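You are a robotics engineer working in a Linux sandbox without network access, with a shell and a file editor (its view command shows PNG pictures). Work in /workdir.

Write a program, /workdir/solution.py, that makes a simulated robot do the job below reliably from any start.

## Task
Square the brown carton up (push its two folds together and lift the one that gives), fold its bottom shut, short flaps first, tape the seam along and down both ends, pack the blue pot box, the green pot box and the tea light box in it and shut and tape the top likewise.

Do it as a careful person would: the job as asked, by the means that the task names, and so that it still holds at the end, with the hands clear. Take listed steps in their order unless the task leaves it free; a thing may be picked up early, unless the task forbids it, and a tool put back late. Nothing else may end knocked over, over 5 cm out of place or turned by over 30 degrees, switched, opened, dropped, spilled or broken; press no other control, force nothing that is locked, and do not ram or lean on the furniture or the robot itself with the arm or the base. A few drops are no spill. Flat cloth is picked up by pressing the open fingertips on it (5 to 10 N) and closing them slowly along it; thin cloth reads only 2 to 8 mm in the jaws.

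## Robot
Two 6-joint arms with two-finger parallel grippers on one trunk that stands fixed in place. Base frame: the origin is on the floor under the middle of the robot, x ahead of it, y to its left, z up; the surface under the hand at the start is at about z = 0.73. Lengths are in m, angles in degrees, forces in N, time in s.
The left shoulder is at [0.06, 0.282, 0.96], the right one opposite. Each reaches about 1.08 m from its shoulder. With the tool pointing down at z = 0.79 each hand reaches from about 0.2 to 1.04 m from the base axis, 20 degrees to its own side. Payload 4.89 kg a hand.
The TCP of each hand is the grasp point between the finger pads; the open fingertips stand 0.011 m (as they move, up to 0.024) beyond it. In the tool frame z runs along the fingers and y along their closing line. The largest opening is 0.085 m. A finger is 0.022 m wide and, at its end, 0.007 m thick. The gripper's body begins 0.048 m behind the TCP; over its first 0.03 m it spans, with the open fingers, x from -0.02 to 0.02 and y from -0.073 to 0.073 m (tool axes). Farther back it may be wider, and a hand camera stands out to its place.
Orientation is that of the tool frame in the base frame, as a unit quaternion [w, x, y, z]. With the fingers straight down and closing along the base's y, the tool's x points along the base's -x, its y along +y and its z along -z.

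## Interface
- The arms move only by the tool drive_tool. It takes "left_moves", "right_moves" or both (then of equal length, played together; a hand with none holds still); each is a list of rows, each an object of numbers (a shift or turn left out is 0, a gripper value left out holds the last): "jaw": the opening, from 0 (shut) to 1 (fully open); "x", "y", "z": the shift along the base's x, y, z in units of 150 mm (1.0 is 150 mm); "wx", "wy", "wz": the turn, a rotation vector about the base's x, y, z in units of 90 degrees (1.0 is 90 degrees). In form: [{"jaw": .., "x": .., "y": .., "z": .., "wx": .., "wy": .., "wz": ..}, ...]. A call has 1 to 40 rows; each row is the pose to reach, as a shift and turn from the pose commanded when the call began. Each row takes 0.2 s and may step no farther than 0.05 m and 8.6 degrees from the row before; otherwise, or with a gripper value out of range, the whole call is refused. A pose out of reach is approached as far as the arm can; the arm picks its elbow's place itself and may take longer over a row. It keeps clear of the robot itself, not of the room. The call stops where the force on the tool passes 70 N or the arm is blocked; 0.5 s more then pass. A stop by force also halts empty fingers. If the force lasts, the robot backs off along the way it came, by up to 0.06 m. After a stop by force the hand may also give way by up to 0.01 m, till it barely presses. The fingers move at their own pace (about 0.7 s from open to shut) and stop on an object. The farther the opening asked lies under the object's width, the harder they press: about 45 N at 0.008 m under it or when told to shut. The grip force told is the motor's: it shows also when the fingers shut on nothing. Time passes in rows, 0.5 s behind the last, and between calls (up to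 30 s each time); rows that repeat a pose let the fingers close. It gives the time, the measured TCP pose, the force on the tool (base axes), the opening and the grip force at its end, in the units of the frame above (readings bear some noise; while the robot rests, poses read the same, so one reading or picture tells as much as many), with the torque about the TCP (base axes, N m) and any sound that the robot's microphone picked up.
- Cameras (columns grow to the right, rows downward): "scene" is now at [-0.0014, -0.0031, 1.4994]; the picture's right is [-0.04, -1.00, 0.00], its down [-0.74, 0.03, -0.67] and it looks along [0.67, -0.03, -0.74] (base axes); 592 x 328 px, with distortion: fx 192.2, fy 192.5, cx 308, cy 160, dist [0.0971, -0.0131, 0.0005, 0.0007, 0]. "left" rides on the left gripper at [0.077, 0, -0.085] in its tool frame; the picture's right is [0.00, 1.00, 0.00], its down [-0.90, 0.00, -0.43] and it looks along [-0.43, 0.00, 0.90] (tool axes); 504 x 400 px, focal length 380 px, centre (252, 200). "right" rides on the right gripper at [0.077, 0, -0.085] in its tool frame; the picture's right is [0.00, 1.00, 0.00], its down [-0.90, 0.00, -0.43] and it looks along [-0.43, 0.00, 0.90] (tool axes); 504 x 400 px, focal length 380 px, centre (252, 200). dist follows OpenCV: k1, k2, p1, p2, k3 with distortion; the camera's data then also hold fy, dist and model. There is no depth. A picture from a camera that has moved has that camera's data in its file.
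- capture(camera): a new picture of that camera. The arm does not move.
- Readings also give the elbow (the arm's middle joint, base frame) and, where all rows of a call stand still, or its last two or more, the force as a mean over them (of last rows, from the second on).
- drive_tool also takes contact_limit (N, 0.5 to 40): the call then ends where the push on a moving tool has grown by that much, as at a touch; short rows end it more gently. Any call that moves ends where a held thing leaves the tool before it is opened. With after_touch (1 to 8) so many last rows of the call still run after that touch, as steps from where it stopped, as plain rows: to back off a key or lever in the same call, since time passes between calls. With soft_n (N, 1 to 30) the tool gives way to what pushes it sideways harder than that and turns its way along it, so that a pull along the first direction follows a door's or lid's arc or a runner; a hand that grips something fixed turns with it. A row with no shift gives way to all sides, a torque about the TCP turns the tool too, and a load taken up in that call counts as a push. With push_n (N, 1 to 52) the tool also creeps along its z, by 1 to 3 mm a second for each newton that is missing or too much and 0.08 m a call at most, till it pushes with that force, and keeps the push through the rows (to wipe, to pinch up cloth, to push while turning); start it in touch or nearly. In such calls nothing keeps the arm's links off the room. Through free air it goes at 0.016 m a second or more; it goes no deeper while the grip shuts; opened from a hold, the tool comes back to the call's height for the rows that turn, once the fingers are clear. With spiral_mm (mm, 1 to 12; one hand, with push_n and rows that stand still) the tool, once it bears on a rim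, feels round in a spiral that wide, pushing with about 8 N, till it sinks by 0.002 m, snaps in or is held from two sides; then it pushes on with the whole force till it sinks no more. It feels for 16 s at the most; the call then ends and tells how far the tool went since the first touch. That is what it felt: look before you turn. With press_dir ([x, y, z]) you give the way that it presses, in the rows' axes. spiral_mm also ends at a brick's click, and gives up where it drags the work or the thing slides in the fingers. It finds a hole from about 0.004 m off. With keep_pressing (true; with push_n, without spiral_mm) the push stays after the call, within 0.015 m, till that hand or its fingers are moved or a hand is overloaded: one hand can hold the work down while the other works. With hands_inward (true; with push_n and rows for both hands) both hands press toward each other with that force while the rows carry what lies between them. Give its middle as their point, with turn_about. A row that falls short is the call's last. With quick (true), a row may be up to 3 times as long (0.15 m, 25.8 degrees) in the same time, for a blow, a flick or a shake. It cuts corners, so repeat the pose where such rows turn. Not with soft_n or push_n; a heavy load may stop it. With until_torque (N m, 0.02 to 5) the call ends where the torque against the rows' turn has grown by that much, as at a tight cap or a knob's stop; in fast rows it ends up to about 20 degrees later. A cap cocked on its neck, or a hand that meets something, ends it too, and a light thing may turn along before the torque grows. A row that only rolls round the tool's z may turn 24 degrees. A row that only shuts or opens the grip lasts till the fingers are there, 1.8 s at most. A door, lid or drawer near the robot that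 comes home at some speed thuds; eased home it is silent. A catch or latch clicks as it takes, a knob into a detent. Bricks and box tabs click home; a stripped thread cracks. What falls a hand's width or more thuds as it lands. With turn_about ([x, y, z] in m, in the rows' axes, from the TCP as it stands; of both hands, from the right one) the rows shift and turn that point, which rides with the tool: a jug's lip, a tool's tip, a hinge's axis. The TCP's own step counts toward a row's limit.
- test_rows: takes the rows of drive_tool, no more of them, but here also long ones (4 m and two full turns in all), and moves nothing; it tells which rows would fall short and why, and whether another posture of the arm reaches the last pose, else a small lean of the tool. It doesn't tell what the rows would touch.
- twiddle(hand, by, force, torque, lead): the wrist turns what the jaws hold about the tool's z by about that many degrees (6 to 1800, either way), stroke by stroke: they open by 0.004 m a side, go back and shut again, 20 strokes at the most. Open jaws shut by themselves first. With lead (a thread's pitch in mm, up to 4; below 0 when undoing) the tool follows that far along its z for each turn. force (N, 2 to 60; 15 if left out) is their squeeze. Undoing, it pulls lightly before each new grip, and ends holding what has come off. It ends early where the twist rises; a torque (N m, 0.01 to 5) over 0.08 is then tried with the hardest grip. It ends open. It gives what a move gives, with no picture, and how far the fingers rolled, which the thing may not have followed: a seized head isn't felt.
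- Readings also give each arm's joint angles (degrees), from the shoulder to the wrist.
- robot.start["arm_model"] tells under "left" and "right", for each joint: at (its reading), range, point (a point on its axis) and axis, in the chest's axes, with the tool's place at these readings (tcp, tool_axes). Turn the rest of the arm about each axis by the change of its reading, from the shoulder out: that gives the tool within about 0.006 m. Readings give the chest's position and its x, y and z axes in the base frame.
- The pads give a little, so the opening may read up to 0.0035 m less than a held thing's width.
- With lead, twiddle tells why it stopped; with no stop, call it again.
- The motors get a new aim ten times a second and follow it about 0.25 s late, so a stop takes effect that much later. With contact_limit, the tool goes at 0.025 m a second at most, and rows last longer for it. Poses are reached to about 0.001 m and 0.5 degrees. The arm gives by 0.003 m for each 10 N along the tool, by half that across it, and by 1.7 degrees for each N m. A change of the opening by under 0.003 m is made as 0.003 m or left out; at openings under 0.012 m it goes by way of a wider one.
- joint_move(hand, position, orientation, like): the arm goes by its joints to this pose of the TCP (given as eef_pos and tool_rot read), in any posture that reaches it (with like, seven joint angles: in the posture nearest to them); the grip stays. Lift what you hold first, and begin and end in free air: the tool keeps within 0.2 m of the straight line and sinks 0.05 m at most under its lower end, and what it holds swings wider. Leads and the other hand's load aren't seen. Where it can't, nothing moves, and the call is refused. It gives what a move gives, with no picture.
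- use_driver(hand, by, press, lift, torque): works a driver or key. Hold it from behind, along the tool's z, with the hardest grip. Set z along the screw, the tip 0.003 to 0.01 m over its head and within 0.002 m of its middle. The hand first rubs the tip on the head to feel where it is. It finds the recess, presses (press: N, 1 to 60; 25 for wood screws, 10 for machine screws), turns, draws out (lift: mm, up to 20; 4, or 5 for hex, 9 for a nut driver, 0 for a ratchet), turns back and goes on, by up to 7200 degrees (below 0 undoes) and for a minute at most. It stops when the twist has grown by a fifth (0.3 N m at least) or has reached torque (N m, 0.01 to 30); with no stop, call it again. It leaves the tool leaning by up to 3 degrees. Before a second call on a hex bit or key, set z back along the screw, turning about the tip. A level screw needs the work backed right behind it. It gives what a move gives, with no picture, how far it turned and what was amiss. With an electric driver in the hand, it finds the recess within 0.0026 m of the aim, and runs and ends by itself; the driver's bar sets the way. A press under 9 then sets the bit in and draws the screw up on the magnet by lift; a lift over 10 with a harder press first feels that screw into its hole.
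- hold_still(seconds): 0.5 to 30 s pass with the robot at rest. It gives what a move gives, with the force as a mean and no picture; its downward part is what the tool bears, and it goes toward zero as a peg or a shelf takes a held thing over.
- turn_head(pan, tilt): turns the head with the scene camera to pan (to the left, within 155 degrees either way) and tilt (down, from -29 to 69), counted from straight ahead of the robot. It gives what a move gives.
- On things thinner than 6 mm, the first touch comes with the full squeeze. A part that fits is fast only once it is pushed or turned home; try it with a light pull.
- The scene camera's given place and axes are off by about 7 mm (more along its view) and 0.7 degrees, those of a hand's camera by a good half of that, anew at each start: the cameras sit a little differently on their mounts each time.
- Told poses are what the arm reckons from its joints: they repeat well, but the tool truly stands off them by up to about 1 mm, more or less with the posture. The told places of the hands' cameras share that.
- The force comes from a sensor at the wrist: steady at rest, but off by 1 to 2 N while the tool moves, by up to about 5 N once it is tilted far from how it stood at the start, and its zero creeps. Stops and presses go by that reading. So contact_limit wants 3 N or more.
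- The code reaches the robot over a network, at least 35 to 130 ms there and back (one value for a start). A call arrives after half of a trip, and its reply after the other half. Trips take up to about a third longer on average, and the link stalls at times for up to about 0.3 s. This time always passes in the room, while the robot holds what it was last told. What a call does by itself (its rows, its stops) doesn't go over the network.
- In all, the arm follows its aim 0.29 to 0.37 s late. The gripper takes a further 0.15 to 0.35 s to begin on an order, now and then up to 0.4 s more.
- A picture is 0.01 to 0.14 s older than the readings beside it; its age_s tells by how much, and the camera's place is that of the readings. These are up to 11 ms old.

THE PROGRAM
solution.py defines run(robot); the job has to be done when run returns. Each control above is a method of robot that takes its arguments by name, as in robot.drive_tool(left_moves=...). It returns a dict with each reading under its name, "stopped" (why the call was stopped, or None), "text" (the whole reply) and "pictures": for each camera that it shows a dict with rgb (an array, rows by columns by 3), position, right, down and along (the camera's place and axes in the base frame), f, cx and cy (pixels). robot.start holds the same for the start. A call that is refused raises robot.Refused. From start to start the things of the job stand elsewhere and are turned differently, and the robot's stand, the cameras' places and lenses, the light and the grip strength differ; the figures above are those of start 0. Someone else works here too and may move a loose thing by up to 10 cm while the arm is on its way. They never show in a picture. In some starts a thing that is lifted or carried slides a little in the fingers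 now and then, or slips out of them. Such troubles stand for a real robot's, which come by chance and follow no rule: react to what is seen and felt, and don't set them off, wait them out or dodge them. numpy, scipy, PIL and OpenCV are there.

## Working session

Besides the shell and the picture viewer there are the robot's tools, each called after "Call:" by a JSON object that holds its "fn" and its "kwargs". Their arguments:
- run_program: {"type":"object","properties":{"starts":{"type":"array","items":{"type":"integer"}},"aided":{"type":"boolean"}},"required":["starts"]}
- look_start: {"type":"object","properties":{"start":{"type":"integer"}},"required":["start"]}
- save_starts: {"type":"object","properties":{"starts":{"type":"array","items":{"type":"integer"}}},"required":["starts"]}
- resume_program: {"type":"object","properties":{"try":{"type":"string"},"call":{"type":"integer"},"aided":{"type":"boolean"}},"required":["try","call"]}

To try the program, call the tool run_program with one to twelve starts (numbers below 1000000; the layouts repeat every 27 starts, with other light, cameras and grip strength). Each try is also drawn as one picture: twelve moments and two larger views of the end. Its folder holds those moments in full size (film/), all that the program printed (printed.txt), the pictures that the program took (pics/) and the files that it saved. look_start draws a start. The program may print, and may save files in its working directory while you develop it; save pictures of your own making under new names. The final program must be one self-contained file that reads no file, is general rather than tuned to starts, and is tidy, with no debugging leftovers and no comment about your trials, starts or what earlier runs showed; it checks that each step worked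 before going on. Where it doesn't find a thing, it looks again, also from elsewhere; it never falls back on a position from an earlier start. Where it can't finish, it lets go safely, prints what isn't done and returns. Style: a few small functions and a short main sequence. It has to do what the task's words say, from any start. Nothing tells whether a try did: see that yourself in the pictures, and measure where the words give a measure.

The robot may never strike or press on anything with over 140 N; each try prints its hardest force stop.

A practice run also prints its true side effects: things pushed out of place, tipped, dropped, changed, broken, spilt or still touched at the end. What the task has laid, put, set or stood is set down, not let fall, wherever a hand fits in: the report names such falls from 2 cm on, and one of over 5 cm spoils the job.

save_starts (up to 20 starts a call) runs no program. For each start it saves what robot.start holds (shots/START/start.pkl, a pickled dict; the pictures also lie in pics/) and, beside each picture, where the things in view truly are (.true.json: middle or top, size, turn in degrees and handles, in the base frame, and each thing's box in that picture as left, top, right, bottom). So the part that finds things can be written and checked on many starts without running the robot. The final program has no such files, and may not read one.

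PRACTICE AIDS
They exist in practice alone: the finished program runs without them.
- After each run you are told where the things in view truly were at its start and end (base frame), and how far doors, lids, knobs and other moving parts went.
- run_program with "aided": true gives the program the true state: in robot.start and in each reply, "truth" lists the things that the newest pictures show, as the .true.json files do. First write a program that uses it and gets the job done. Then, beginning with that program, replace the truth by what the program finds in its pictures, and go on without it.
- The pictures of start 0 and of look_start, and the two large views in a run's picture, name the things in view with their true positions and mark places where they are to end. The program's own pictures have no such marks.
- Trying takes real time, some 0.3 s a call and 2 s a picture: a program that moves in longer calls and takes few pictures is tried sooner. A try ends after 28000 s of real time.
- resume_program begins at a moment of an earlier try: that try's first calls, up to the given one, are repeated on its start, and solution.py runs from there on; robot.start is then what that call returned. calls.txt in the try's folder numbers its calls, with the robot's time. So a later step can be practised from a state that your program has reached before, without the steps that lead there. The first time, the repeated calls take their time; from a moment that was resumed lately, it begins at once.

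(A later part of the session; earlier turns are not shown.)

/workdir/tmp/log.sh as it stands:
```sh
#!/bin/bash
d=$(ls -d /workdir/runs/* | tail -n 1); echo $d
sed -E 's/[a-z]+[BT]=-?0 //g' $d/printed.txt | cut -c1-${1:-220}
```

```bash
cd /workdir && cat src/e_steps.py
```

```text
# ---------------------------------------------------------------- the steps

class Job:
    def __init__(self, robot):
        self.arms, self.eyes = Arms(robot), Eyes(robot)
        self.bench = self.carton = self.yaw = None
        self.grip, self.spread = GUN_HELD, False

    # ---- getting about and looking

    def stand(self):
        return angles({h: self.arms.measured(h) for h in HANDS})

    def travel(self, station, opening=None):
        """Bring the hands there through free air."""
        self.arms.aim.update({h: self.arms.measured(h) for h in station})
        self.arms.swing(route(self.bench, self.stand(), angles(station)), opening=opening,
                        holding=any(h in self.bench.loads for h in station))

    def rest(self, *hands):
        self.travel({h: pose((0.45, 0.45 * SIDE[h], 1.05)) @ pointing(-Z, -X) for h in hands})

    def locate(self, shape, guess):
        """Find a thing from above."""
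        for attempt in range(4):
            view = choose_view(self.bench, self.stand(), guess[:3, 3], 0.32 + 0.04 * attempt, 3 * attempt)
            self.travel(view, 0.085)
            found = self.eyes.find(shape, guess, view)
            if found is not None:
                return found
        raise Trouble('the %s is not to be seen' % shape)

    def approach(self, shape, frame, station, note, opening):
        """Go to station(frame), and make sure from there that the thing has stayed where it was."""
        for _ in range(4):
            note(frame)
            self.travel(station(frame), opening)
            seen = self.eyes.find(shape, frame, station(frame))
            if seen is not None and apart(seen, frame) < 0.012 and norm(rotvec(seen, frame)) < 6:
                note(seen)
                return seen
            frame = self.locate(shape, frame if seen is None else seen)
        raise Trouble('the %s does not stay in place' % shape)

    def shape(self, name):
        return name + ' spread' * self.spread

    def note_carton(self, frame, flaps=FLAP):
        self.carton, footprint = frame, SPREAD if self.spread else (LENGTH + 0.01, WIDTH + 0.02)
        self.bench.put_carton(frame, (*footprint, frame[2, 3] - self.bench.board[2, 3] + flaps))

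    def note_flat(self, frame):
        self.bench.put_carton(frame, (*FLAT, 0.012))

    def survey(self):
        self.bench = self.eyes.glance()
        for hand in HANDS:
            middle = apply(self.bench.board, (0.2 * SIDE[hand], -0.04, 0))
            self.travel(choose_view(self.bench, self.stand(), middle, 0.55, among=[hand]), 0.085)
        self.bench, self.flat, self.gives = self.eyes.survey()
        self.note_flat(self.flat)

    # ---- boxes

    def pick(self, name, places):
        """Take a box and lift it; gives the hand and the place that suits the grip."""
        arms, bench, grip, (length, width, height) = self.arms, self.bench, box_grip(name), BOXES[name]
        hand, box, place = choose_grip(bench, name, places)
        self.rest(*(h for h in HANDS if h != hand))
        box = self.approach(name, box, lambda b: {hand: shift(z=0.08) @ b @ grip}, lambda b: bench.boxes.update({name: b}),
                            width + 0.022)
        arms.glide([{hand: shift(z=0.035) @ box @ grip}])
        arms.glide([{hand: box @ grip}], limit=6)
        arms.wait([hand], 6, width - 0.004)
        if arms.grip(hand) < 3:
            raise Slipped('the fingers missed the %s' % name)
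        del bench.boxes[name]
        bench.busy.add(hand)
        bench.loads[hand] = np.array([[*apply(inv(grip), (x, 0, height / 2)), 0.036] for x in np.array([-0.5, 0, 0.5]) * (length - width)])
        arms.glide([{hand: shift(z=0.08) @ box @ grip}], holding=True)
        return hand, place

    def place(self, name, hand, place, over):
        arms, grip = self.arms, box_grip(name)
        self.travel({hand: shift(z=over) @ place @ grip})
        grip = self.eyes.held(name, hand, grip)

        def station(z):
            return {hand: shift(z=z) @ place @ grip}
        arms.glide([station(over), station(0.008)], limit=6, holding=True)
        z = arms.feel(station, np.arange(0.008, -0.011, -0.002), {hand: Z}, 2.5, holding=True)
        arms.glide([station(z)] * 5, BOXES[name][1] + 0.007)
        del self.bench.loads[hand]
        self.bench.busy.discard(hand)
        arms.glide([station(0.03)], step=0.01)
        arms.glide([station(over - 0.01)], step=0.025)

    def set_aside(self, areas):
        for name in in_the_way(self.bench, areas, self.spot):
            places = [T @ turned for T in free_places(self.bench, name, areas, self.spot)[:6] for turned in box_turns(name)]
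            hand, place = self.pick(name, places)
            self.place(name, hand, place, 0.08)
            self.bench.boxes[name] = place

    def pack(self, name):
        hand, place = self.pick(name, box_slots(self.carton, name))
        self.place(name, hand, place, self.carton[2, 3] + FLAP + 0.02 - place[2, 3])

    # ---- squaring up

    def drag(self, flat, place):
        """Slide the flat carton along under the fingertips."""
        def station(frame, z, hand, yaw):
            return {hand: frame @ shift(z=0.022 + z) @ turn(Z, yaw) @ pointing(-Z, X)}
        way, _ = best(list(itertools.product(HANDS, range(0, 360, 90))),
                      lambda way: least_room(self.bench, [station(T, z, *way) for T in (flat, place) for z in (0, 0.06)]))
        self.travel(station(flat, 0.06, *way), 0.085)
        z = self.arms.feel(lambda z: station(flat, z, *way), np.arange(0.012, -0.015, -0.003), {way[0]: Z}, 10)
        self.arms.glide([station(place, z, *way), station(place, 0.06, *way)], step=0.01)

    def make_room(self):
        """Choose where to open the carton and where to work on it, and clear both places."""
        self.flat = self.locate('flat carton', self.flat)
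        self.note_flat(self.flat)
        place, self.opening = choose_opening(self.bench, self.flat, self.gives)
        self.spot = choose_spot(self.bench, self.opening)
        self.set_aside(opening_area(self.flat) + opening_area(place))
        if apart(place, self.flat) > 0:
            self.drag(self.flat, place)
            self.flat = self.locate('flat carton', place)

    def square_up(self):
        """Push the folds together, lift the one that gives until the carton is wide open, and stand it on end."""
        arms, hands, lying = self.arms, self.opening.hands, self.opening.lying
        flat = self.approach('flat carton', self.flat, lambda f: hands(lying(f, 0, 0.07), 0, -0.012), self.note_flat, 0)
        outward = {h: s * flat[:3, 0] for h, s in SIDE.items()}
        arms.glide([hands(lying(flat, 0, 0.025), 0, -0.012)])
        arms.glide([hands(lying(flat, 0), 0, -0.012)], limit=8)
        firm = arms.feel(lambda d: hands(lying(flat, 0), 0, d), [-0.012, *np.arange(-0.002, 0.02, 0.003)], outward, 25)
        arms.glide([hands(lying(flat, a, np.interp(a, [20, 50], [0, 0.002])), a, np.interp(a, [8, 30, 60], [firm, 0.003, 0]))
                    for a in np.arange(2.5, 131, 2.5)], step=0.03)
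        wide = lying(flat, FOLD_STOP, 0.002)
        firm = arms.feel(lambda d: hands(wide, FOLD_STOP, d), np.arange(-0.002, 0.014, 0.002), outward, 13)
        high = self.opening.standing(self.spot, 0.14)
        arms.glide([hands(between(shift(z=0.06) @ wide, high, t), FOLD_STOP, firm) for t in np.linspace(0, 1, 16)], step=0.025)
        up = arms.feel(lambda z: hands(self.opening.standing(self.spot, z), FOLD_STOP, firm),
                       np.arange(0.015, -0.02, -0.003), dict.fromkeys(HANDS, Z), 1.5)
        down = self.opening.standing(self.spot, up)
        arms.glide([hands(down, a) for a in range(FOLD_STOP, 45, -5)] + [hands(down, 50, -0.01)])
        self.note_carton(self.spot @ shift(z=UPENDED))
        self.carton = self.locate('open carton', self.carton)

    # ---- flaps

    def fold_short_flaps(self):
        """Bend both in as far as they go, so that they stay shut when they spring back."""
        arms = self.arms
        carton = self.approach(self.shape('open carton'), self.carton, lambda c: raised(on_short_flaps(c, 0, 0.025), 0.05), self.note_carton, 0)
        arms.glide([on_short_flaps(carton, 0, 0.025)] + [on_short_flaps(carton, a) for a in range(0, 162, 7)], limit=20)
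        end = arms.feel(lambda a: on_short_flaps(carton, a), np.arange(165, 198, 4), {h: -s * carton[:3, 0] for h, s in SIDE.items()}, 3)
        arms.glide([on_short_flaps(carton, a) for a in np.linspace(end, 70, 10)] + [raised(on_short_flaps(carton, 70), 0.08)], step=0.025)

    def fold_long_flaps(self):
        """Fold both; the left hand keeps one down while the right hand turns, and then holds both."""
        arms, first = self.arms, -50 if self.spread else 0
        carton = self.approach(self.shape('half-shut carton'), self.carton, lambda c: on_long_flaps(c, first, 0.045), self.note_carton, 0)
        self.yaw, _ = holding_yaw(self.bench, carton)
        arms.glide([on_long_flaps(carton, a) for a in range(first, 91, 10)], limit=20)
        self.spread = False
        self.note_carton(carton)
        arms.feel(lambda down: only('left', on_long_flaps(carton, 90, down=down)), np.arange(0, 0.025, 0.003), {'left': Z}, 4)
        arms.glide([only('right', on_long_flaps(carton, a, out)) for a, out in ((70, 0), (50, 0), (30, 0), (10, 0.035))], step=0.025)
        self.travel(on_second_flap(carton, -20, self.yaw, 0.035), 0.085)
        arms.glide([on_second_flap(carton, a, self.yaw) for a in range(10, 81, 10)]
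                   + [on_second_flap(carton, 90, self.yaw, 0.004, 0.05), on_seam(carton, 0.05, self.yaw, 0.004)], limit=20)
        arms.feel(lambda gap: on_seam(carton, 0.05, self.yaw, gap), [0.004, *np.arange(-0.003, -0.025, -0.003)], {'right': Z}, 11)
        self.bench.busy.add('right')
        self.note_carton(carton, flaps=0)
        arms.glide([only('left', raised(on_long_flaps(carton, a, out), z)) for a, out, z in ((90, 0, 0.02), (60, 0.04, 0.03))], step=0.025)
        self.note_carton(self.locate('shut carton', carton), flaps=0)

    def spread_long_flaps(self):
        """Bend the long flaps outward, out of the way of the hand that packs."""
        carton = self.approach('open carton', self.carton, lambda c: raised(in_long_flaps(c, 0, 0.016), 0.05), self.note_carton, 0)
        self.arms.glide([in_long_flaps(carton, 0, 0.016)] + [in_long_flaps(carton, a) for a in range(-10, -101, -10)], limit=15)
        self.arms.glide([in_long_flaps(carton, a) for a in range(-90, -19, 10)] + [raised(in_long_flaps(carton, -20), 0.06)], step=0.025)
        self.spread = True
        self.note_carton(carton)

    # ---- tape

    def take_gun(self):
        arms, bench = self.arms, self.bench
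        gun = self.approach('tape gun', self.locate('tape gun', bench.gun), lambda g: {'left': g @ GUN_TAKEN @ shift(z=-0.09)},
                            lambda g: setattr(bench, 'gun', g), 0.051)
        arms.glide([{'left': gun @ GUN_TAKEN}], limit=10)
        arms.wait(['left'], 6, 0)
        if not 0.016 < arms.width('left') < 0.028:
            raise Slipped('the fingers missed the handle of the tape gun')
        self.gun_place, bench.gun = gun, None
        bench.loads.update(GUN_LOAD)
        bench.busy.add('left')
        arms.glide([{'left': shift(z=z) @ gun @ GUN_TAKEN} for z in (0.02, 0.09)], holding=True)

    def return_gun(self):
        arms, bench = self.arms, self.bench

        def station(z):
            return {'left': shift(z=z) @ self.gun_place @ self.grip}
        self.travel(station(0.08))
        z = arms.feel(station, [0.016, *np.arange(0.008, -0.02, -0.002)], {'left': Z}, 4, holding=True)
        arms.glide([station(z)] * 5, 0.051)
        del bench.loads['left']
        bench.busy.discard('left')
        arms.glide([{'left': station(z)['left'] @ shift(z=-0.09)}])
        bench.gun = self.gun_place

    def roller(self):
        """Where the roller is, along and over the carton's upper face."""
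        return apply(inv(self.carton) @ self.arms.measured('left') @ inv(self.grip), ROLLER)[[0, 2]]

    def roll(self, *places):
        self.arms.glide([rolling(self.carton, *place, self.grip) for place in (*places, places[-1])], step=0.008, deg=4, holding=True)

    def roll_on_top(self, up, *places):
        """Roll along the seam, aiming a little under where the roller finds it."""
        for along, pitch in places:
            self.roll((along, up, pitch))
            up = self.roller()[1] - np.interp(pitch, [70, 120], [0.0055, 0.0035])
        return up

    def let_go_of_seam(self, along):
        off = raised(on_seam(self.carton, along, self.yaw), 0.045)
        self.arms.glide([off, {'right': pose(-0.11 * self.carton[:3, 1] + 0.03 * Z) @ off['right']}], step=0.025)
        self.bench.busy.discard('right')

    def run_tape(self):
        """Up the right end, along the seam, down the left end, and cut."""
        arms, carton, ahead = self.arms, self.carton, self.carton[:3, 0]
        self.travel(rolling(carton, -0.15, -0.03, 70))
        self.grip = self.eyes.held('tape gun', 'left', GUN_HELD)
        arms.aim['left'] = arms.measured('left')
        arms.sounds.clear()
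        near = arms.feel(lambda s: rolling(carton, s, -0.055, 70, self.grip), [-0.14, *np.arange(-0.122, -0.09, 0.003)],
                         {'left': -ahead}, 6, holding=True)
        self.roll((near, 0.019, 70))
        up = arms.feel(lambda up: rolling(carton, near + 0.008, up, 70, self.grip), np.arange(0.019, -0.004, -0.002),
                       {'left': Z}, 6, holding=True)
        up = self.roll_on_top(up, (-0.07, 70), (-0.04, 70))
        if not any('rip' in sound for sound in arms.sounds):
            raise Trouble('no tape comes off the roll')
        self.let_go_of_seam(0.05)
        up = self.roll_on_top(up, (-0.01, 73), (0.02, 82), (0.045, 93), (0.065, 106), (0.085, 120))
        self.travel(raised(on_seam(carton, -0.045, self.yaw), 0.04))
        arms.feel(lambda gap: on_seam(carton, -0.045, self.yaw, gap), [0.008, *np.arange(0, -0.025, -0.003)], {'right': Z}, 14)
        self.bench.busy.add('right')
        self.roll((0.095, up + 0.001, 125), (0.105, up + 0.001, 130), (0.115, up - 0.002, 135), (0.122, up - 0.008, 140))
        far = arms.feel(lambda s: rolling(carton, s, up - 0.018, 145, self.grip), np.arange(0.124, 0.095, -0.002),
                        {'left': ahead}, 5.5, holding=True)
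        self.roll((far, -0.058, 145))
        for pitch in range(141, 104, -4):
            self.roll((far, -0.058, pitch))
            if any('snap' in sound for sound in arms.sounds):
                break
        else:
            raise Trouble('the blade does not cut the tape')
        self.roll((far + 0.04, -0.058, pitch), (far + 0.05, 0, pitch))
        self.let_go_of_seam(-0.045)

    def shut_and_tape(self):
        self.fold_short_flaps()
        self.fold_long_flaps()
        self.take_gun()
        self.run_tape()
        self.return_gun()

    # ---- turning over

    def tip(self, spot, tilt, was, start, end):
        """Take the carton by its ends, at its middle, and tip it by a quarter turn."""
        arms, outward = self.arms, {h: s * spot[:3, 0] for h, s in SIDE.items()}
        arms.glide([on_ends(spot @ shift(z=start), t, -0.03) for t in np.linspace(was, tilt, 12)], step=0.03)
        firm = arms.feel(lambda d: on_ends(spot @ shift(z=start), tilt, d), [-0.012, *np.arange(-0.002, 0.014, 0.002)], outward, 14)
        arms.glide([on_ends(spot @ shift(z=0.125), tilt + t, firm) for t in np.linspace(0, 90, 14)], step=0.02)
        z = arms.feel(lambda z: on_ends(spot @ shift(z=z), tilt + 90, firm), end + np.arange(0.012, -0.015, -0.003),
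                      dict.fromkeys(HANDS, Z), 2)
        arms.glide([on_ends(spot @ shift(z=z), tilt + 90, -0.03)])

    def turn_over(self):
        standing, lying = UPENDED / 2, (WIDTH + 2 * CARD) / 2
        tilt, _ = tipping_tilt(self.bench, self.carton @ shift(z=-UPENDED))
        carton = self.approach('taped carton', self.locate('taped carton', self.carton), lambda c: on_ends(c @ shift(z=-standing), tilt + 45, -0.04),
                               lambda c: self.note_carton(c, flaps=0), 0.043)
        spot = carton @ shift(z=-UPENDED)
        self.tip(spot, tilt, tilt + 45, standing, lying)
        self.tip(spot, tilt, tilt + 90, lying, standing)
        self.arms.glide([on_ends(spot @ shift(z=standing), tilt + t, -0.04) for t in (90, 75, 60, 45)], step=0.03)
        self.note_carton(spot @ shift(z=UPRIGHT))
        self.carton = self.locate('open carton', self.carton)

    def pack_boxes(self):
        self.spread_long_flaps()
        for name in BOXES:
            self.pack(name)


def run(robot):
    job = Job(robot)
    steps = [('look the table over', job.survey), ('make room', job.make_room), ('square the carton up', job.square_up),
             ('shut and tape the bottom', job.shut_and_tape), ('turn the carton over', job.turn_over),
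             ('pack the boxes', job.pack_boxes), ('shut and tape the top', job.shut_and_tape)]
    for done, (_, step) in enumerate(steps):
        step()
    job.rest(*HANDS)
```

Call:
{"fn": "resume_program", "kwargs": {"try": "036_start4", "call": 65, "aided": true}}

```text
start 4: the program ran to its end; ended at 537 s after 207 calls; force stops 0; side effects: none; picture: runs/037_start4/film.png
truly, at the start (base frame, m): brown carton middle [0.624, 0.172, 0.744], turned -131.0 degrees; blue pot box middle [0.505, -0.244, 0.763], turned -149.0 degrees; brown carton inside top [0.59, 0.202, 0.815], turned -131.0 degrees; green pot box middle [0.302, 0.008, 0.763], turned 87.0 degrees; tea light box middle [0.371, -0.048, 0.76], turned 59.0 degrees; brown carton right top flap middle [0.575, -0.01, 0.746], turned to -0.0 degrees (shut 90.0, open 0.0); brown carton back top flap middle [0.597, 0.01, 0.753], turned to 0.0 degrees (shut 90.0, open 0.0); brown carton left bottom flap middle [0.581, 0.249, 0.75], turned to 0.0 degrees (shut 90.0, open 0.0); brown carton right wall middle [0.512, 0.044, 0.746], turned to 2.0 degrees (shut 90.0, open 0.0); brown carton front bottom flap middle [0.559, 0.229, 0.744], turned to 0.0 degrees (shut 90.0, open 0.0); brown carton back wall middle [0.532, 0.067, 0.753], turned to 178.0 degrees (shut 90.0, open 0.0); brown carton left wall middle [0.644, 0.195, 0.75], turned to 2.0 degrees (shut 90.0, open 0.0); red tape gun middle [0.843, 0.333, 0.771], turned -50.0 degrees; carton leaflet middle [0.842, -0.158, 0.863], turned -138.0 degrees; brown carton left top flap middle [0.706, 0.141, 0.75], turned to 0.0 degrees (shut 90.0, open 0.0); brown carton back bottom flap middle [0.467, 0.123, 0.753], turned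 to 0.0 degrees (shut 90.0, open 0.0)
truly, at the end (base frame, m): brown carton middle [0.612, 0.044, 0.794], turned -137.0 degrees; blue pot box middle [0.585, 0.069, 0.767], turned 133.0 degrees; green pot box middle [0.541, 0.116, 0.767], turned -47.0 degrees; tea light box middle [0.563, 0.094, 0.806], turned -47.0 degrees; brown carton back wall middle [0.51, 0.145, 0.794], turned to 92.7 degrees (shut 90.0, open 0.0); brown carton back top flap middle [0.491, 0.165, 0.868], turned to -49.9 degrees (shut 90.0, open 0.0); brown carton right wall middle [0.487, 0.025, 0.794], turned to 87.3 degrees (shut 90.0, open 0.0); brown carton right top flap middle [0.511, 0.05, 0.834], turned to 100.8 degrees (shut 90.0, open 0.0); brown carton left bottom flap middle [0.611, 0.139, 0.752], turned to 97.3 degrees (shut 90.0, open 0.0); brown carton left top flap middle [0.611, 0.139, 0.834], turned to 100.9 degrees (shut 90.0, open 0.0); packing board middle [0.631, 0.116, 0.736], turned -135.0 degrees; brown carton left wall middle [0.635, 0.164, 0.794], turned to 87.3 degrees (shut 90.0, open 0.0); brown carton front top flap middle [0.631, 0.024, 0.869], turned to -48.8 degrees (shut 90.0, open 0.0); carton leaflet middle [0.842, -0.158, 0.863], turned -138.0 degrees; kiln stack board middle [0.725, 0.025, 0.579], turned -135.0 degrees
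truly, parts that move: brown carton right top flap turns from 90 (shut) to 0 (open) degrees: -0 at the start, -0 to 172 on the way, 100.8 at the end; brown carton back top flap turns from 90 (shut) to 0 (open) degrees: 0 at the start, -99.8 to 2.6 on the way, -49.9 at the end; brown carton left bottom flap turns from 90 (shut) to 0 (open) degrees: 0 at the start, 0 to 172 on the way, 97.3 at the end; brown carton right wall turns from 90 (shut) to 0 (open) degrees: 2 at the start, 2 to 135 on the way, 87.3 at the end; brown carton front bottom flap turns from 90 (shut) to 0 (open) degrees: 0 at the start, -1.5 to 90.6 on the way, 90.4 at the end; brown carton back wall turns from 90 (shut) to 0 (open) degrees: 178 at the start, 45 to 178 on the way, 92.7 at the end; brown carton left wall turns from 90 (shut) to 0 (open) degrees: 2 at the start, 2 to 135 on the way, 87.3 at the end; brown carton left top flap turns from 90 (shut) to 0 (open) degrees: 0 at the start, 0 to 172 on the way, 100.9 at the end
9.9 bw=92.7 fbf=90.4 ftf=-48.8 lbf=97.3 ltf=100.9 lw=87.3 rtf=100.8 rw=87.3
259 fold_long_flaps>approach>find right  bbf=90.5 btf=-49.9 bw=92.7 fbf=90.4 ftf=-48.8 lbf=97.3 ltf=100.9 lw=87.3 rtf=100.8 rw=87.3
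  find half-shut carton spread off [0.2 -0.2 0.0 mm 0.2 deg]
260 t525 fold_long_flaps x18 L p[0.363 0.151 0.792] F[0.8 0.2 0.9] w0.0000 g13 R p[ 0.642 -0.037  1.153] F[-1.   0.6 -0.5] w0.0000 g19  
261 t527 fold_long_flaps>feel x3 L p[0.363 0.151 0.792] F[0.5 0.2 0.8] w0.0000 g14  
262 t528 fold_long_flaps>feel x3 L p[0.363 0.151 0.789] F[ 0.9 -0.1  0.7] w0.0000 g13  
263 t529 fold_long_flaps>feel x3 L p[0.363 0.151 0.786] F[0.9 0.1 1. ] w0.0000 g13  
264 t531 fold_long_flaps>feel x3 L p[0.363 0.151 0.784] F[0.9 0.  0.6] w0.0000 g13  
265 t532 fold_long_flaps>feel x3 L p[0.363 0.151 0.781] F[0.9 0.1 1. ] w0.0000 g13  
266 t533 fold_long_flaps>feel x3 L p[0.363 0.151 0.778] F[0.6 0.  0.7] w0.0000 g13  
267 t534 fold_long_flaps>feel x3 L p[0.363 0.151 0.774] F[1.  0.3 1.2] w0.0000 g13  
268 t536 fold_long_flaps>feel x3 L p[0.363 0.151 0.772] F[0.3 0.2 1.1] w0.0000 g13  
269 t537 fold_long_flaps>feel x3 L p[0.363 0.151 0.768] F[ 0.9 -0.2  0.7] w0.0000 g14  
Traceback (most recent call last):
  File "solution.py", line 1112, in run
    plain_run(logged)
    ~~~~~~~~~^^^^^^^^
  File "solution.py", line 1125, in plain_run
    job.fold_long_flaps(); job.take_gun(); job.run_tape(); job.return_gun(); job.turn_over(); job.pack_boxes(); job.shut_and_tape(); job.rest(*HANDS)
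                                                                                                                ~~~~~~~~~~~~~~~~~^^
  File "solution.py", line 955, in shut_and_tape
    self.fold_long_flaps()
    ~~~~~~~~~~~~~~~~~~~~^^
  File "solution.py", line 1089, in step
    return plain(job, *args)
  File "solution.py", line 854, in fold_long_flaps
    arms.feel(lambda down: only('left', on_long_flaps(carton, 90, down=down)), np.arange(0, 0.025, 0.003), {'left': Z}, 4)
    ~~~~~~~~~^^^^^^^^^^^^^^^^^^^^^^^^^^^^^^^^^^^^^^^^^^^^^^^^^^^^^^^^^^^^^^^^^^^^^^^^^^^^^^^^^^^^^^^^^^^^^^^^^^^^^^^^^^^^^
  File "solution.py", line 227, in feel
    raise Trouble('nothing was felt where something should be')
<run_path>.Trouble: nothing was felt where something should be

270  scene  btf=-49.9 bw=92.7 ftf=-48.8 lbf=97.3 ltf=100.9 rtf=100.8 rw=87.3
271  left  btf=-49.9 bw=92.7 ftf=-48.8 lbf=97.3 ltf=100.9 rtf=100.8 rw=87.3
272  right  btf=-49.9 bw=92.7 ftf=-48.8 lbf=97.3 ltf=100.9 lw=87.3 rtf=100.8 rw=87.3
```

```bash
cd /workdir && bash tmp/log.sh 300 | cut -c1-230 | sed -n 1,140p
```

```text
/workdir/runs/037_start4
 66 t126 fold_long_flaps>approach>travel x21 L p[0.434 0.168 0.981] F[ 1.  -0.3  0.4] w0.0000 g20 R p[ 0.639 -0.015  0.982] F[0.4 0.7 0.3] w0.0000 g18  
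 67 fold_long_flaps>approach>find left  bbf=-1.5 btf=0.2 bw=91.3 fbf=-1.5 ftf=0.2 lbf=100.3 ltf=0.0 lw=88.7 rbf=101.5 rtf=-0.0 rw=88.7
 68 fold_long_flaps>approach>find right  bbf=-1.5 btf=0.2 bw=91.3 fbf=-1.5 ftf=0.2 lbf=100.3 ltf=0.0 lw=88.7 rbf=101.5 rtf=-0.0 rw=88.7
  find half-shut carton off [0.5 0.1 0.0 mm -5.6 deg]
 69 t132 fold_long_flaps x13 L p[0.506 0.11  0.946] F[-1.7  3.   9. ] w0.0000 g14 R p[0.564 0.047 0.946] F[ 2.2 -1.7  4.2] w0.0000 g14  
 70 t133 fold_long_flaps>feel x3 L p[0.506 0.11  0.946] F[-1.9  2.8  8.3] w0.0000 g14  
 71 t135 fold_long_flaps>feel x3 L p[0.507 0.11  0.943] F[0.  1.8 8.6] w0.0000 g14  
 72 t136 fold_long_flaps>feel x3 L p[0.507 0.11  0.941] F[0.2 2.2 9.9] w0.0000 g14  
 73 t137 fold_long_flaps>feel x3 L p[0.507 0.11  0.941] F[-0.6  2.6 16.6] w0.0000 g14  
 74 t139 fold_long_flaps x6 R p[ 0.615 -0.008  0.982] F[ 0.1  0.4 -1. ] w0.0000 g18  
 75 t146 fold_long_flaps>travel x30 R p[0.693 0.02  0.938] F[-0.5  0.5 -1.5] w0.0852 g0  
 76 t153 fold_long_flaps x14 R p[0.601 0.121 0.939] F[ 1.5 -1.9  1.7] w0.0852 g1  
 77 t154 fold_long_flaps>feel x3 R p[0.601 0.121 0.939] F[ 1.4 -1.7  1.4] w0.0852 g1  
 78 t155 fold_long_flaps>feel x3 R p[0.6   0.122 0.932] F[-0.2  0.   2.9] w0.0852 g1  
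 79 t157 fold_long_flaps>feel x3 R p[0.6   0.122 0.931] F[-0.4 -0.1  7.1] w0.0856 g1  
 80 t158 fold_long_flaps>feel x3 R p[0.6   0.122 0.93 ] F[-1.5 -0.3 13.6] w0.0856 g1  
 81 t160 fold_long_flaps x5 L p[0.475 0.143 0.989] F[ 1.1 -0.7  0.3] w0.0000 g20  
 82 t162 fold_long_flaps>locate>travel x9 L p[0.516 0.136 1.123] F[ 0.3  0.1 -0.2] w0.0852 g0  
 83 fold_long_flaps>locate>find left  bbf=90.6 btf=2.0 bw=92.8 fbf=90.6 ftf=-0.1 lbf=100.4 ltf=0.0 lw=87.2 rbf=101.3 rw=87.2
  find shut carton off [-1.1 -8.2 0.0 mm 1.2 deg]
 84 t166 take_gun>locate>travel x12 L p[0.802 0.37  0.947] F[ 0.  -0.1  0. ] w0.0852 g0  
 85 take_gun>locate>find left  bbf=90.6 btf=2.0 bw=92.8 fbf=90.6 lbf=100.4 ltf=0.0 lw=87.2 rtf=-0.0 rw=87.2
  find tape gun off [-0.0 -0.0 0.0 mm -0.0 deg]
 86 t172 take_gun>approach>travel x29 L p[0.75  0.416 0.843] F[ 1.5 -0.9  0.3] w0.0512 g0  
 87 take_gun>approach>find left  bbf=90.6 btf=2.0 bw=92.8 fbf=90.6 lbf=100.4 ltf=0.0 lw=87.2 rtf=-0.0 rw=87.2
  find tape gun off [-0.0 -0.0 0.0 mm -0.0 deg]
 88 t176 take_gun x6 L p[0.787 0.371 0.774] F[ 1.2 -0.5  0.4] w0.0508 g0  
 89 t179 take_gun>wait x6 L p[0.787 0.371 0.774] F[0.9 0.  0.3] w0.0220 g24  
 90 t181 take_gun x7 L p[0.787 0.371 0.864] F[ 0.9 -1.  -4.1] w0.0220 g24  
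 91 t190 run_tape>travel x40 L p[ 0.338 -0.094  1.073] F[ 1.2 -0.7 -3.5] w0.0220 g24  
 92 t192 run_tape>travel x3 L p[ 0.381 -0.078  1.069] F[ 0.7 -0.9 -3.7] w0.0220 g24  
 93 run_tape>held left  bbf=90.6 btf=1.8 bw=92.8 fbf=90.6 lbf=100.4 ltf=0.0 lw=87.2 rtf=-0.0 rw=87.2
  held {'name': 'red tape gun', 'centre': [0.387, -0.073, 0.999], 'size': [0.307, 0.125, 0.058], 'yaw': 44.0, 'tilt': 90, 'foot_top_z': [0.833, 1.165], 'handles': [[0.375, -0.085, 1.093]]} expected centre [ 0.386 -0.075  1.002] ha
 94 t193 run_tape>feel x4 L p[ 0.388 -0.072  1.044] F[ 0.6 -1.3 -3.8] w0.0220 g24  
 95 t195 run_tape>feel x4 L p[ 0.4   -0.059  1.043] F[ 0.9 -0.8 -4.3] w0.0220 g24  
 96 t196 run_tape>feel x3 L p[ 0.402 -0.057  1.044] F[ 1.1 -0.8 -3.9] w0.0220 g24  
 97 t197 run_tape>feel x3 L p[ 0.404 -0.055  1.044] F[-0.6 -2.3 -4.2] w0.0220 g23  
 98 t198 run_tape>feel x3 L p[ 0.406 -0.054  1.043] F[-1.9 -3.6 -4.5] w0.0220 g24  
 99 t200 run_tape>feel x3 L p[ 0.408 -0.053  1.044] F[-2.9 -4.  -3.9] w0.0220 g24  
100 t201 run_tape>feel x3 L p[ 0.41  -0.05   1.045] F[-3.7 -6.  -3.9] w0.0220 g24  
101 t204 run_tape>roll x11 L p[ 0.411 -0.049  1.117] F[ 1.3 -0.9 -4.2] w0.0220 g24  heard: rip, rip
102 t205 run_tape>feel x3 L p[ 0.417 -0.044  1.118] F[ 0.8 -0.8 -4.4] w0.0220 g24  
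103 t206 run_tape>feel x3 L p[ 0.417 -0.044  1.116] F[ 1.  -1.3 -3.8] w0.0220 g24  
104 t208 run_tape>feel x3 L p[ 0.417 -0.044  1.114] F[ 1.  -1.  -3.7] w0.0220 g24  
105 t209 run_tape>feel x3 L p[ 0.417 -0.044  1.113] F[ 0.9 -1.3  0.5] w0.0220 g24  
106 t210 run_tape>feel x3 L p[ 0.416 -0.044  1.112] F[ 0.6 -1.8  2.8] w0.0220 g24  
107 t212 run_tape>roll_on_top>roll x5 L p[ 0.437 -0.023  1.112] F[ 0.7 -1.   1.4] w0.0220 g24  heard: rip
108 t214 run_tape>roll_on_top>roll x5 L p[ 0.459 -0.003  1.11 ] F[-0.1 -2.   5. ] w0.0220 g24  heard: rip
109 t216 run_tape>let_go_of_seam x8 R p[0.681 0.037 1.008] F[-0.9  0.7 -1.6] w0.0852 g0  
110 t218 run_tape>roll_on_top>roll x6 L p[0.488 0.025 1.116] F[ 1.  -2.3  6.7] w0.0220 g24  heard: rip
111 t220 run_tape>roll_on_top>roll x9 L p[0.531 0.067 1.129] F[ 0.1 -2.1  9.4] w0.0220 g24  heard: rip
112 t223 run_tape>roll_on_top>roll x10 L p[0.577 0.111 1.138] F[ 0.7 -2.  10.6] w0.0220 g24  heard: rip
113 t226 run_tape>roll_on_top>roll x10 L p[0.625 0.157 1.137] F[-0.2 -1.9  9.2] w0.0220 g24  heard: rip
114 t228 run_tape>roll_on_top>roll x10 L p[0.675 0.204 1.124] F[ 0.5 -1.   3.8] w0.0220 g24  heard: rip
115 t230 run_tape>travel x5 R p[0.536 0.05  0.974] F[-0.4  1.  -1.5] w0.0852 g0  
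116 t232 run_tape>feel x5 R p[0.536 0.05  0.941] F[-0.6  0.5 -1.2] w0.0852 g0  
117 t233 run_tape>feel x3 R p[0.536 0.05  0.932] F[-0.5  1.2 -0.9] w0.0852 g0  
118 t234 run_tape>feel x3 R p[0.536 0.05  0.931] F[-1.   0.9  1.2] w0.0852 g0  
119 t236 run_tape>feel x3 R p[0.536 0.05  0.931] F[-1.7  0.7  8.1] w0.0856 g1  
120 t237 run_tape>feel x3 R p[0.537 0.05  0.93 ] F[-2.9  0.  15.8] w0.0856 g1  
121 t241 run_tape>roll x17 L p[0.746 0.273 1.077] F[ 1.3 -0.1 -3.5] w0.0220 g24  heard: rip
122 t243 run_tape>feel x4 L p[0.757 0.283 1.054] F[ 1.5  0.1 -2.9] w0.0220 g24  
123 t244 run_tape>feel x3 L p[0.756 0.281 1.054] F[ 1.3  0.1 -2.8] w0.0220 g24  
124 t245 run_tape>feel x3 L p[0.755 0.281 1.054] F[ 2.8  1.  -3.1] w0.0220 g24  
125 t246 run_tape>feel x3 L p[0.754 0.28  1.054] F[ 3.6  2.1 -2.6] w0.0220 g24  
126 t248 run_tape>feel x3 L p[0.753 0.279 1.054] F[ 4.5  2.2 -2.9] w0.0220 g24  heard: rip
127 t249 run_tape>feel x3 L p[0.751 0.278 1.054] F[ 5.1  2.7 -2.9] w0.0224 g24  
128 t250 run_tape>feel x3 L p[0.75  0.276 1.054] F[ 5.1  3.6 -2.8] w0.0228 g24  
129 t252 run_tape>feel x3 L p[0.749 0.275 1.054] F[ 6.4  4.3 -2.9] w0.0228 g24  
130 t254 run_tape>roll x8 L p[0.75  0.276 1.003] F[ 5.2  3.  -2.6] w0.0228 g24  heard: rip
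131 t255 run_tape>roll x3 L p[0.742 0.268 1.012] F[ 4.8  2.6 -3. ] w0.0228 g24  
132 t256 run_tape>roll x3 L p[0.734 0.261 1.022] F[ 4.7  2.6 -3.7] w0.0228 g24  
133 t258 run_tape>roll x3 L p[0.726 0.253 1.03 ] F[ 5.7  2.5 -2.3] w0.0228 g24  heard: snap
134 t261 run_tape>roll x14 L p[0.761 0.286 1.088] F[ 1.1 -0.3 -3.3] w0.0224 g24  
135 t264 run_tape>let_go_of_seam x8 R p[ 0.612 -0.029  1.008] F[-0.6  1.  -2. ] w0.0852 g0  
136 t268 return_gun>travel x20 L p[0.787 0.371 0.854] F[ 1.4 -0.8 -3.3] w0.0220 g24  
137 t270 return_gun>feel x7 L p[0.787 0.372 0.789] F[ 1.2 -0.1 -3.6] w0.0220 g23  
138 t272 return_gun>feel x3 L p[0.787 0.371 0.781] F[ 1.5 -0.6 -3.6] w0.0220 g24  
139 t273 return_gun>feel x3 L p[0.787 0.371 0.779] F[ 1.3 -0.7 -3.1] w0.0220 g24  
140 t274 return_gun>feel x3 L p[0.787 0.372 0.777] F[ 1.3 -0.7 -3.5] w0.0220 g23  
141 t276 return_gun>feel x3 L p[0.787 0.372 0.774] F[ 1.2 -0.6 -3.4] w0.0220 g24  
142 t277 return_gun>feel x3 L p[0.788 0.371 0.773] F[ 1.3 -0.8 -3.9] w0.0220 g24  
143 t278 return_gun>feel x3 L p[0.788 0.371 0.772] F[ 2.  -0.2  0.9] w0.0220 g24  
144 t280 return_gun x5 L p[0.788 0.371 0.771] F[ 1.3 -0.8  0.7] w0.0508 g0  
145 t282 return_gun x6 L p[0.745 0.421 0.834] F[ 1.1 -0.8  0.4] w0.0508 g0  
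146 t284 turn_over>locate>travel x4 R p[0.546 0.002 1.109] F[-0.7  0.7 -1.5] w0.0852 g0  
147 turn_over>locate>find right  bbf=90.6 bw=92.8 fbf=90.6 lbf=100.4 ltf=0.0 lw=87.2 rbf=101.3 rtf=-0.0 rw=87.2
  find taped carton off [1.2 -0.2 0.0 mm -0.2 deg]
148 t293 turn_over>approach>travel x40 L p[0.763 0.328 0.907] F[0.8 0.5 0.6] w0.0428 g0 R p[ 0.481 -0.084  0.807] F[-1.1  0.   0.2] w0.0432 g0  
149 t296 turn_over>approach>travel x10 L p[0.68  0.205 0.844] F[0.1 1.2 0. ] w0.0428 g0 R p[ 0.446 -0.018  0.844] F[-1.3  0.8 -1.3] w0.0432 g0  
150 turn_over>approach>find left  bbf=90.6 btf=0.9 bw=92.8 fbf=90.6 lbf=100.4 ltf=0.0 lw=87.2 rbf=101.3 rtf=-0.0 rw=87.2
151 turn_over>approach>find right  bbf=90.6 btf=0.9 bw=92.8 fbf=90.6 ftf=0.4 lbf=100.4 ltf=0.0 lw=87.2 rtf=-0.0 rw=87.2
  find taped carton off [0.0 0.0 0.0 mm -0.0 deg]
152 t299 turn_over>tip x12 L p[0.666 0.205 0.84 ] F[ 1.3 -0.5  0.8] w0.0428 g0 R p[ 0.446 -0.005  0.84 ] F[-1.1 -1.1  0.2] w0.0432 g0  
153 t300 turn_over>tip>feel x4 L p[0.653 0.193 0.84 ] F[1. 0. 1.] w0.0428 g0 R p[0.459 0.007 0.84 ] F[-1.3 -1.3  0. ] w0.0432 g0  
154 t302 turn_over>tip>feel x3 L p[0.646 0.186 0.84 ] F[ 1.1 -0.1  1.1] w0.0428 g0 R p[0.466 0.015 0.84 ] F[-1.5 -1.7 -0.1] w0.0432 g0  
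155 t303 turn_over>tip>feel x3 L p[0.645 0.186 0.84 ] F[4.1 3.  0.1] w0.0432 g1 R p[0.468 0.015 0.84 ] F[-4.2 -4.4  0.4] w0.0436 g1  
156 t304 turn_over>tip>feel x3 L p[0.645 0.186 0.84 ] F[ 6.7  7.1 -0.5] w0.0436 g2 R p[0.468 0.016 0.84 ] F[-6.9 -8.6  1.1] w0.0440 g2  
157 t306 turn_over>tip>feel x3 L p[0.645 0.186 0.84 ] F[10.6 11.5 -1.5] w0.0436 g2 R p[0.469 0.016 0.84 ] F[-10.6 -13.1   2.1] w0.0440 g2  
158 t309 turn_over>tip x15 L p[0.658 0.172 0.878] F[ 7.5 12.8  0.9] w0.0436 g2 R p[0.482 0.003 0.875] F[-10.1 -10.   -1.7] w0.0440 g2  
159 t311 turn_over>tip>feel x5 L p[0.658 0.171 0.838] F[ 7.4 12.5  1.7] w0.0436 g1 R p[0.481 0.002 0.836] F[-9.2 -9.7 -1.2] w0.0440 g2  
160 t312 turn_over>tip>feel x3 L p[0.658 0.172 0.835] F[ 6.9 11.7  1.1] w0.0436 g2 R p[0.481 0.002 0.833] F[-8.7 -8.9 -1.5] w0.0440 g2  
161 t314 turn_over>tip>feel x3 L p[0.658 0.172 0.833] F[ 7.  12.5  1. ] w0.0436 g2 R p[0.481 0.003 0.83 ] F[-9.3 -9.2 -1.5] w0.0440 g2  
162 t315 turn_over>tip>feel x3 L p[0.658 0.172 0.83 ] F[ 6.8 12.6  1.7] w0.0436 g2 R p[0.482 0.002 0.827] F[-9.1 -8.9 -1.6] w0.0440 g2  
163 t316 turn_over>tip>feel x3 L p[0.658 0.172 0.827] F[ 7.  13.7  2.7] w0.0436 g2 R p[0.482 0.002 0.826] F[ -7.4 -10.4   1.7] w0.0440 g2  
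164 t318 turn_over>tip>feel x3 L p[0.658 0.172 0.825] F[ 8.7 14.7  3.5] w0.0440 g3 R p[0.482 0.002 0.823] F[ -7.7 -11.3   2.3] w0.0452 g3  
165 t318 turn_over>tip x3 L p[0.673 0.186 0.825] F[-0.9  2.5 -0.2] w0.0428 g0 R p[ 0.465 -0.013  0.825] F[-0.5  1.  -1.2] w0.0432 g0 STOP stopped in row 3 (right hand): the held thing left the tool; the commanded pose is now the m
166 t319 turn_over>tip x1 L p[0.679 0.19  0.825] F[-0.9  2.4 -0.5] w0.0428 g0 R p[ 0.459 -0.019  0.825] F[-0.3  1.1 -2.2] w0.0432 g0  
167 t325 turn_over>tip x23 L p[0.666 0.205 0.826] F[ 1.1 -0.5  0.8] w0.0428 g0 R p[ 0.446 -0.005  0.825] F[-0.6 -0.9  0.2] w0.0432 g0  
168 t326 turn_over>tip>feel x4 L p[0.653 0.193 0.825] F[ 1.3 -0.2  0.6] w0.0428 g0 R p[0.459 0.007 0.825] F[-1.5 -1.2  0. ] w0.0432 g0  
169 t328 turn_over>tip>feel x3 L p[0.646 0.186 0.825] F[ 1.7 -0.2  0.8] w0.0428 g0 R p[0.466 0.014 0.825] F[-1.3 -0.9  0.2] w0.0432 g0  
170 t329 turn_over>tip>feel x3 L p[0.645 0.185 0.826] F[5.  2.3 0.8] w0.0428 g0 R p[0.467 0.015 0.825] F[-5.  -4.1  0.8] w0.0432 g0  
171 t330 turn_over>tip>feel x3 L p[0.645 0.185 0.826] F[8.6 4.7 1.8] w0.0432 g1 R p[0.467 0.016 0.825] F[-8.3 -6.4  0.8] w0.0436 g1  
172 t331 turn_over>tip>feel x3 L p[0.645 0.185 0.827] F[12.9  8.8  1.8] w0.0432 g1 R p[0.467 0.017 0.825] F[-13.4 -10.2   1.9] w0.0436 g1  
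173 t335 turn_over>tip x16 L p[0.659 0.171 0.877] F[11.2 11.1 -2.3] w0.0436 g2 R p[0.481 0.003 0.876] F[-13.   -7.7  -1.1] w0.0440 g2  
174 t337 turn_over>tip>feel x4 L p[0.659 0.171 0.851] F[ 9.8 10.5 -1.4] w0.0436 g2 R p[0.48  0.003 0.851] F[-11.1  -7.5  -0.1] w0.0440 g2  
175 t338 turn_over>tip>feel x3 L p[0.659 0.17  0.848] F[10.4 10.8 -1.9] w0.0436 g2 R p[0.48  0.003 0.848] F[-12.1  -8.   -1. ] w0.0440 g2  
176 t339 turn_over>tip>feel x3 L p[0.659 0.171 0.846] F[ 9.7 10.3 -1.7] w0.0436 g2 R p[0.48  0.004 0.845] F[-11.3  -6.8  -0.3] w0.0440 g2  
177 t341 turn_over>tip>feel x3 L p[0.659 0.171 0.842] F[11.  11.4 -1.9] w0.0436 g2 R p[0.481 0.003 0.842] F[-12.8  -7.8  -0.4] w0.0440 g2  
178 t342 turn_over>tip>feel x3 L p[0.659 0.171 0.839] F[ 9.7 10.1 -2.3] w0.0436 g2 R p[0.48  0.003 0.839] F[-11.8  -7.3  -0.3] w0.0440 g2  
179 t343 turn_over>tip>feel x3 L p[0.659 0.171 0.838] F[ 9.7 11.5  3.2] w0.0432 g1 R p[0.48  0.003 0.837] F[-13.5  -9.9   3.1] w0.0444 g2  
180 t344 turn_over>tip x3 L p[0.675 0.187 0.838] F[-1.3  2.3  0.3] w0.0428 g0 R p[ 0.463 -0.015  0.837] F[-0.8  0.3 -2.3] w0.0432 g0 STOP stopped in row 3 (right hand): the held thing left the tool; the commanded pose is now the m
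181 t345 turn_over>tip x1 L p[0.679 0.191 0.837] F[-1.3  2.2 -0.1] w0.0428 g0 R p[ 0.459 -0.019  0.837] F[-0.7  1.  -2.1] w0.0432 g0  
182 t347 turn_over x7 L p[0.679 0.205 0.843] F[0.6 0.1 0.3] w0.0428 g0 R p[ 0.446 -0.019  0.843] F[-1.   0.2 -0.4] w0.0432 g0  
183 t351 turn_over>locate>travel x13 L p[0.53  0.092 1.059] F[ 0.9 -0.1 -0.2] w0.0852 g0  
184 turn_over>locate>find left  bbf=90.6 btf=0.9 bw=92.7 fbf=90.5 ftf=0.4 lbf=97.7 ltf=1.2 rbf=98.9 rtf=1.0 rw=87.3
  find open carton off [0.4 -0.3 0.0 mm 1.4 deg]
185 t356 pack_boxes>spread_long_flaps>approach>travel x24 L p[0.526 0.13  0.96 ] F[ 0.5 -0.2  0.9] w0.0000 g17 R p[0.599 0.056 0.961] F[0.1 0.1 0.4] w0.0000 g19  
186 pack_boxes>spread_long_flaps>approach>find left  bbf=90.6 btf=0.9 bw=92.7 fbf=90.5 ftf=0.4 lbf=97.7 ltf=1.2 lw=87.3 rbf=98.9 rtf=1.0 rw=87.3
187 pack_boxes>spread_long_flaps>approach>find right  bbf=90.6 btf=0.9 bw=92.7 fbf=90.5 ftf=0.4 lbf=97.7 ltf=1.2 lw=87.3 rbf=98.9 rtf=1.0 rw=87.3
  find open carton off [-0.2 0.2 0.0 mm -2.2 deg]
188 t363 pack_boxes>spread_long_flaps x15 L p[0.482 0.181 0.865] F[ 0.8 -0.7  5.4] w0.0000 g14 R p[0.644 0.005 0.866] F[-1.4  1.1  5.2] w0.0000 g14  
189 t366 pack_boxes>spread_long_flaps x11 L p[0.507 0.154 0.972] F[ 0.9 -0.6 -0.4] w0.0000 g17 R p[0.618 0.033 0.972] F[-0.2  0.8 -0.6] w0.0000 g19  
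190 t369 pack_boxes>pack>pick>rest>travel x10 L p[0.45 0.45 1.05] F[0.2 0.  0.1] w0.0000 g18  
191 t373 pack_boxes>pack>pick>approach>travel x16 R p[ 0.504 -0.244  0.868] F[0.1 0.  0.6] w0.0764 g0  
192 pack_boxes>pack>pick>approach>find right  bbf=90.5 btf=-49.9 bw=92.7 fbf=90.5 ftf=-48.9 ltf=1.2 rbf=98.5 rtf=1.0 rw=87.3
  find blue pot box off [0.0 -0.0 0.0 mm -0.0 deg]
193 t374 pack_boxes>pack>pick x3 R p[ 0.505 -0.244  0.823] F[0.3 0.3 1.2] w0.0764 g0  
194 t376 pack_boxes>pack>pick x3 R p[ 0.505 -0.244  0.787] F[0.3 0.4 1.4] w0.0764 g0  
```

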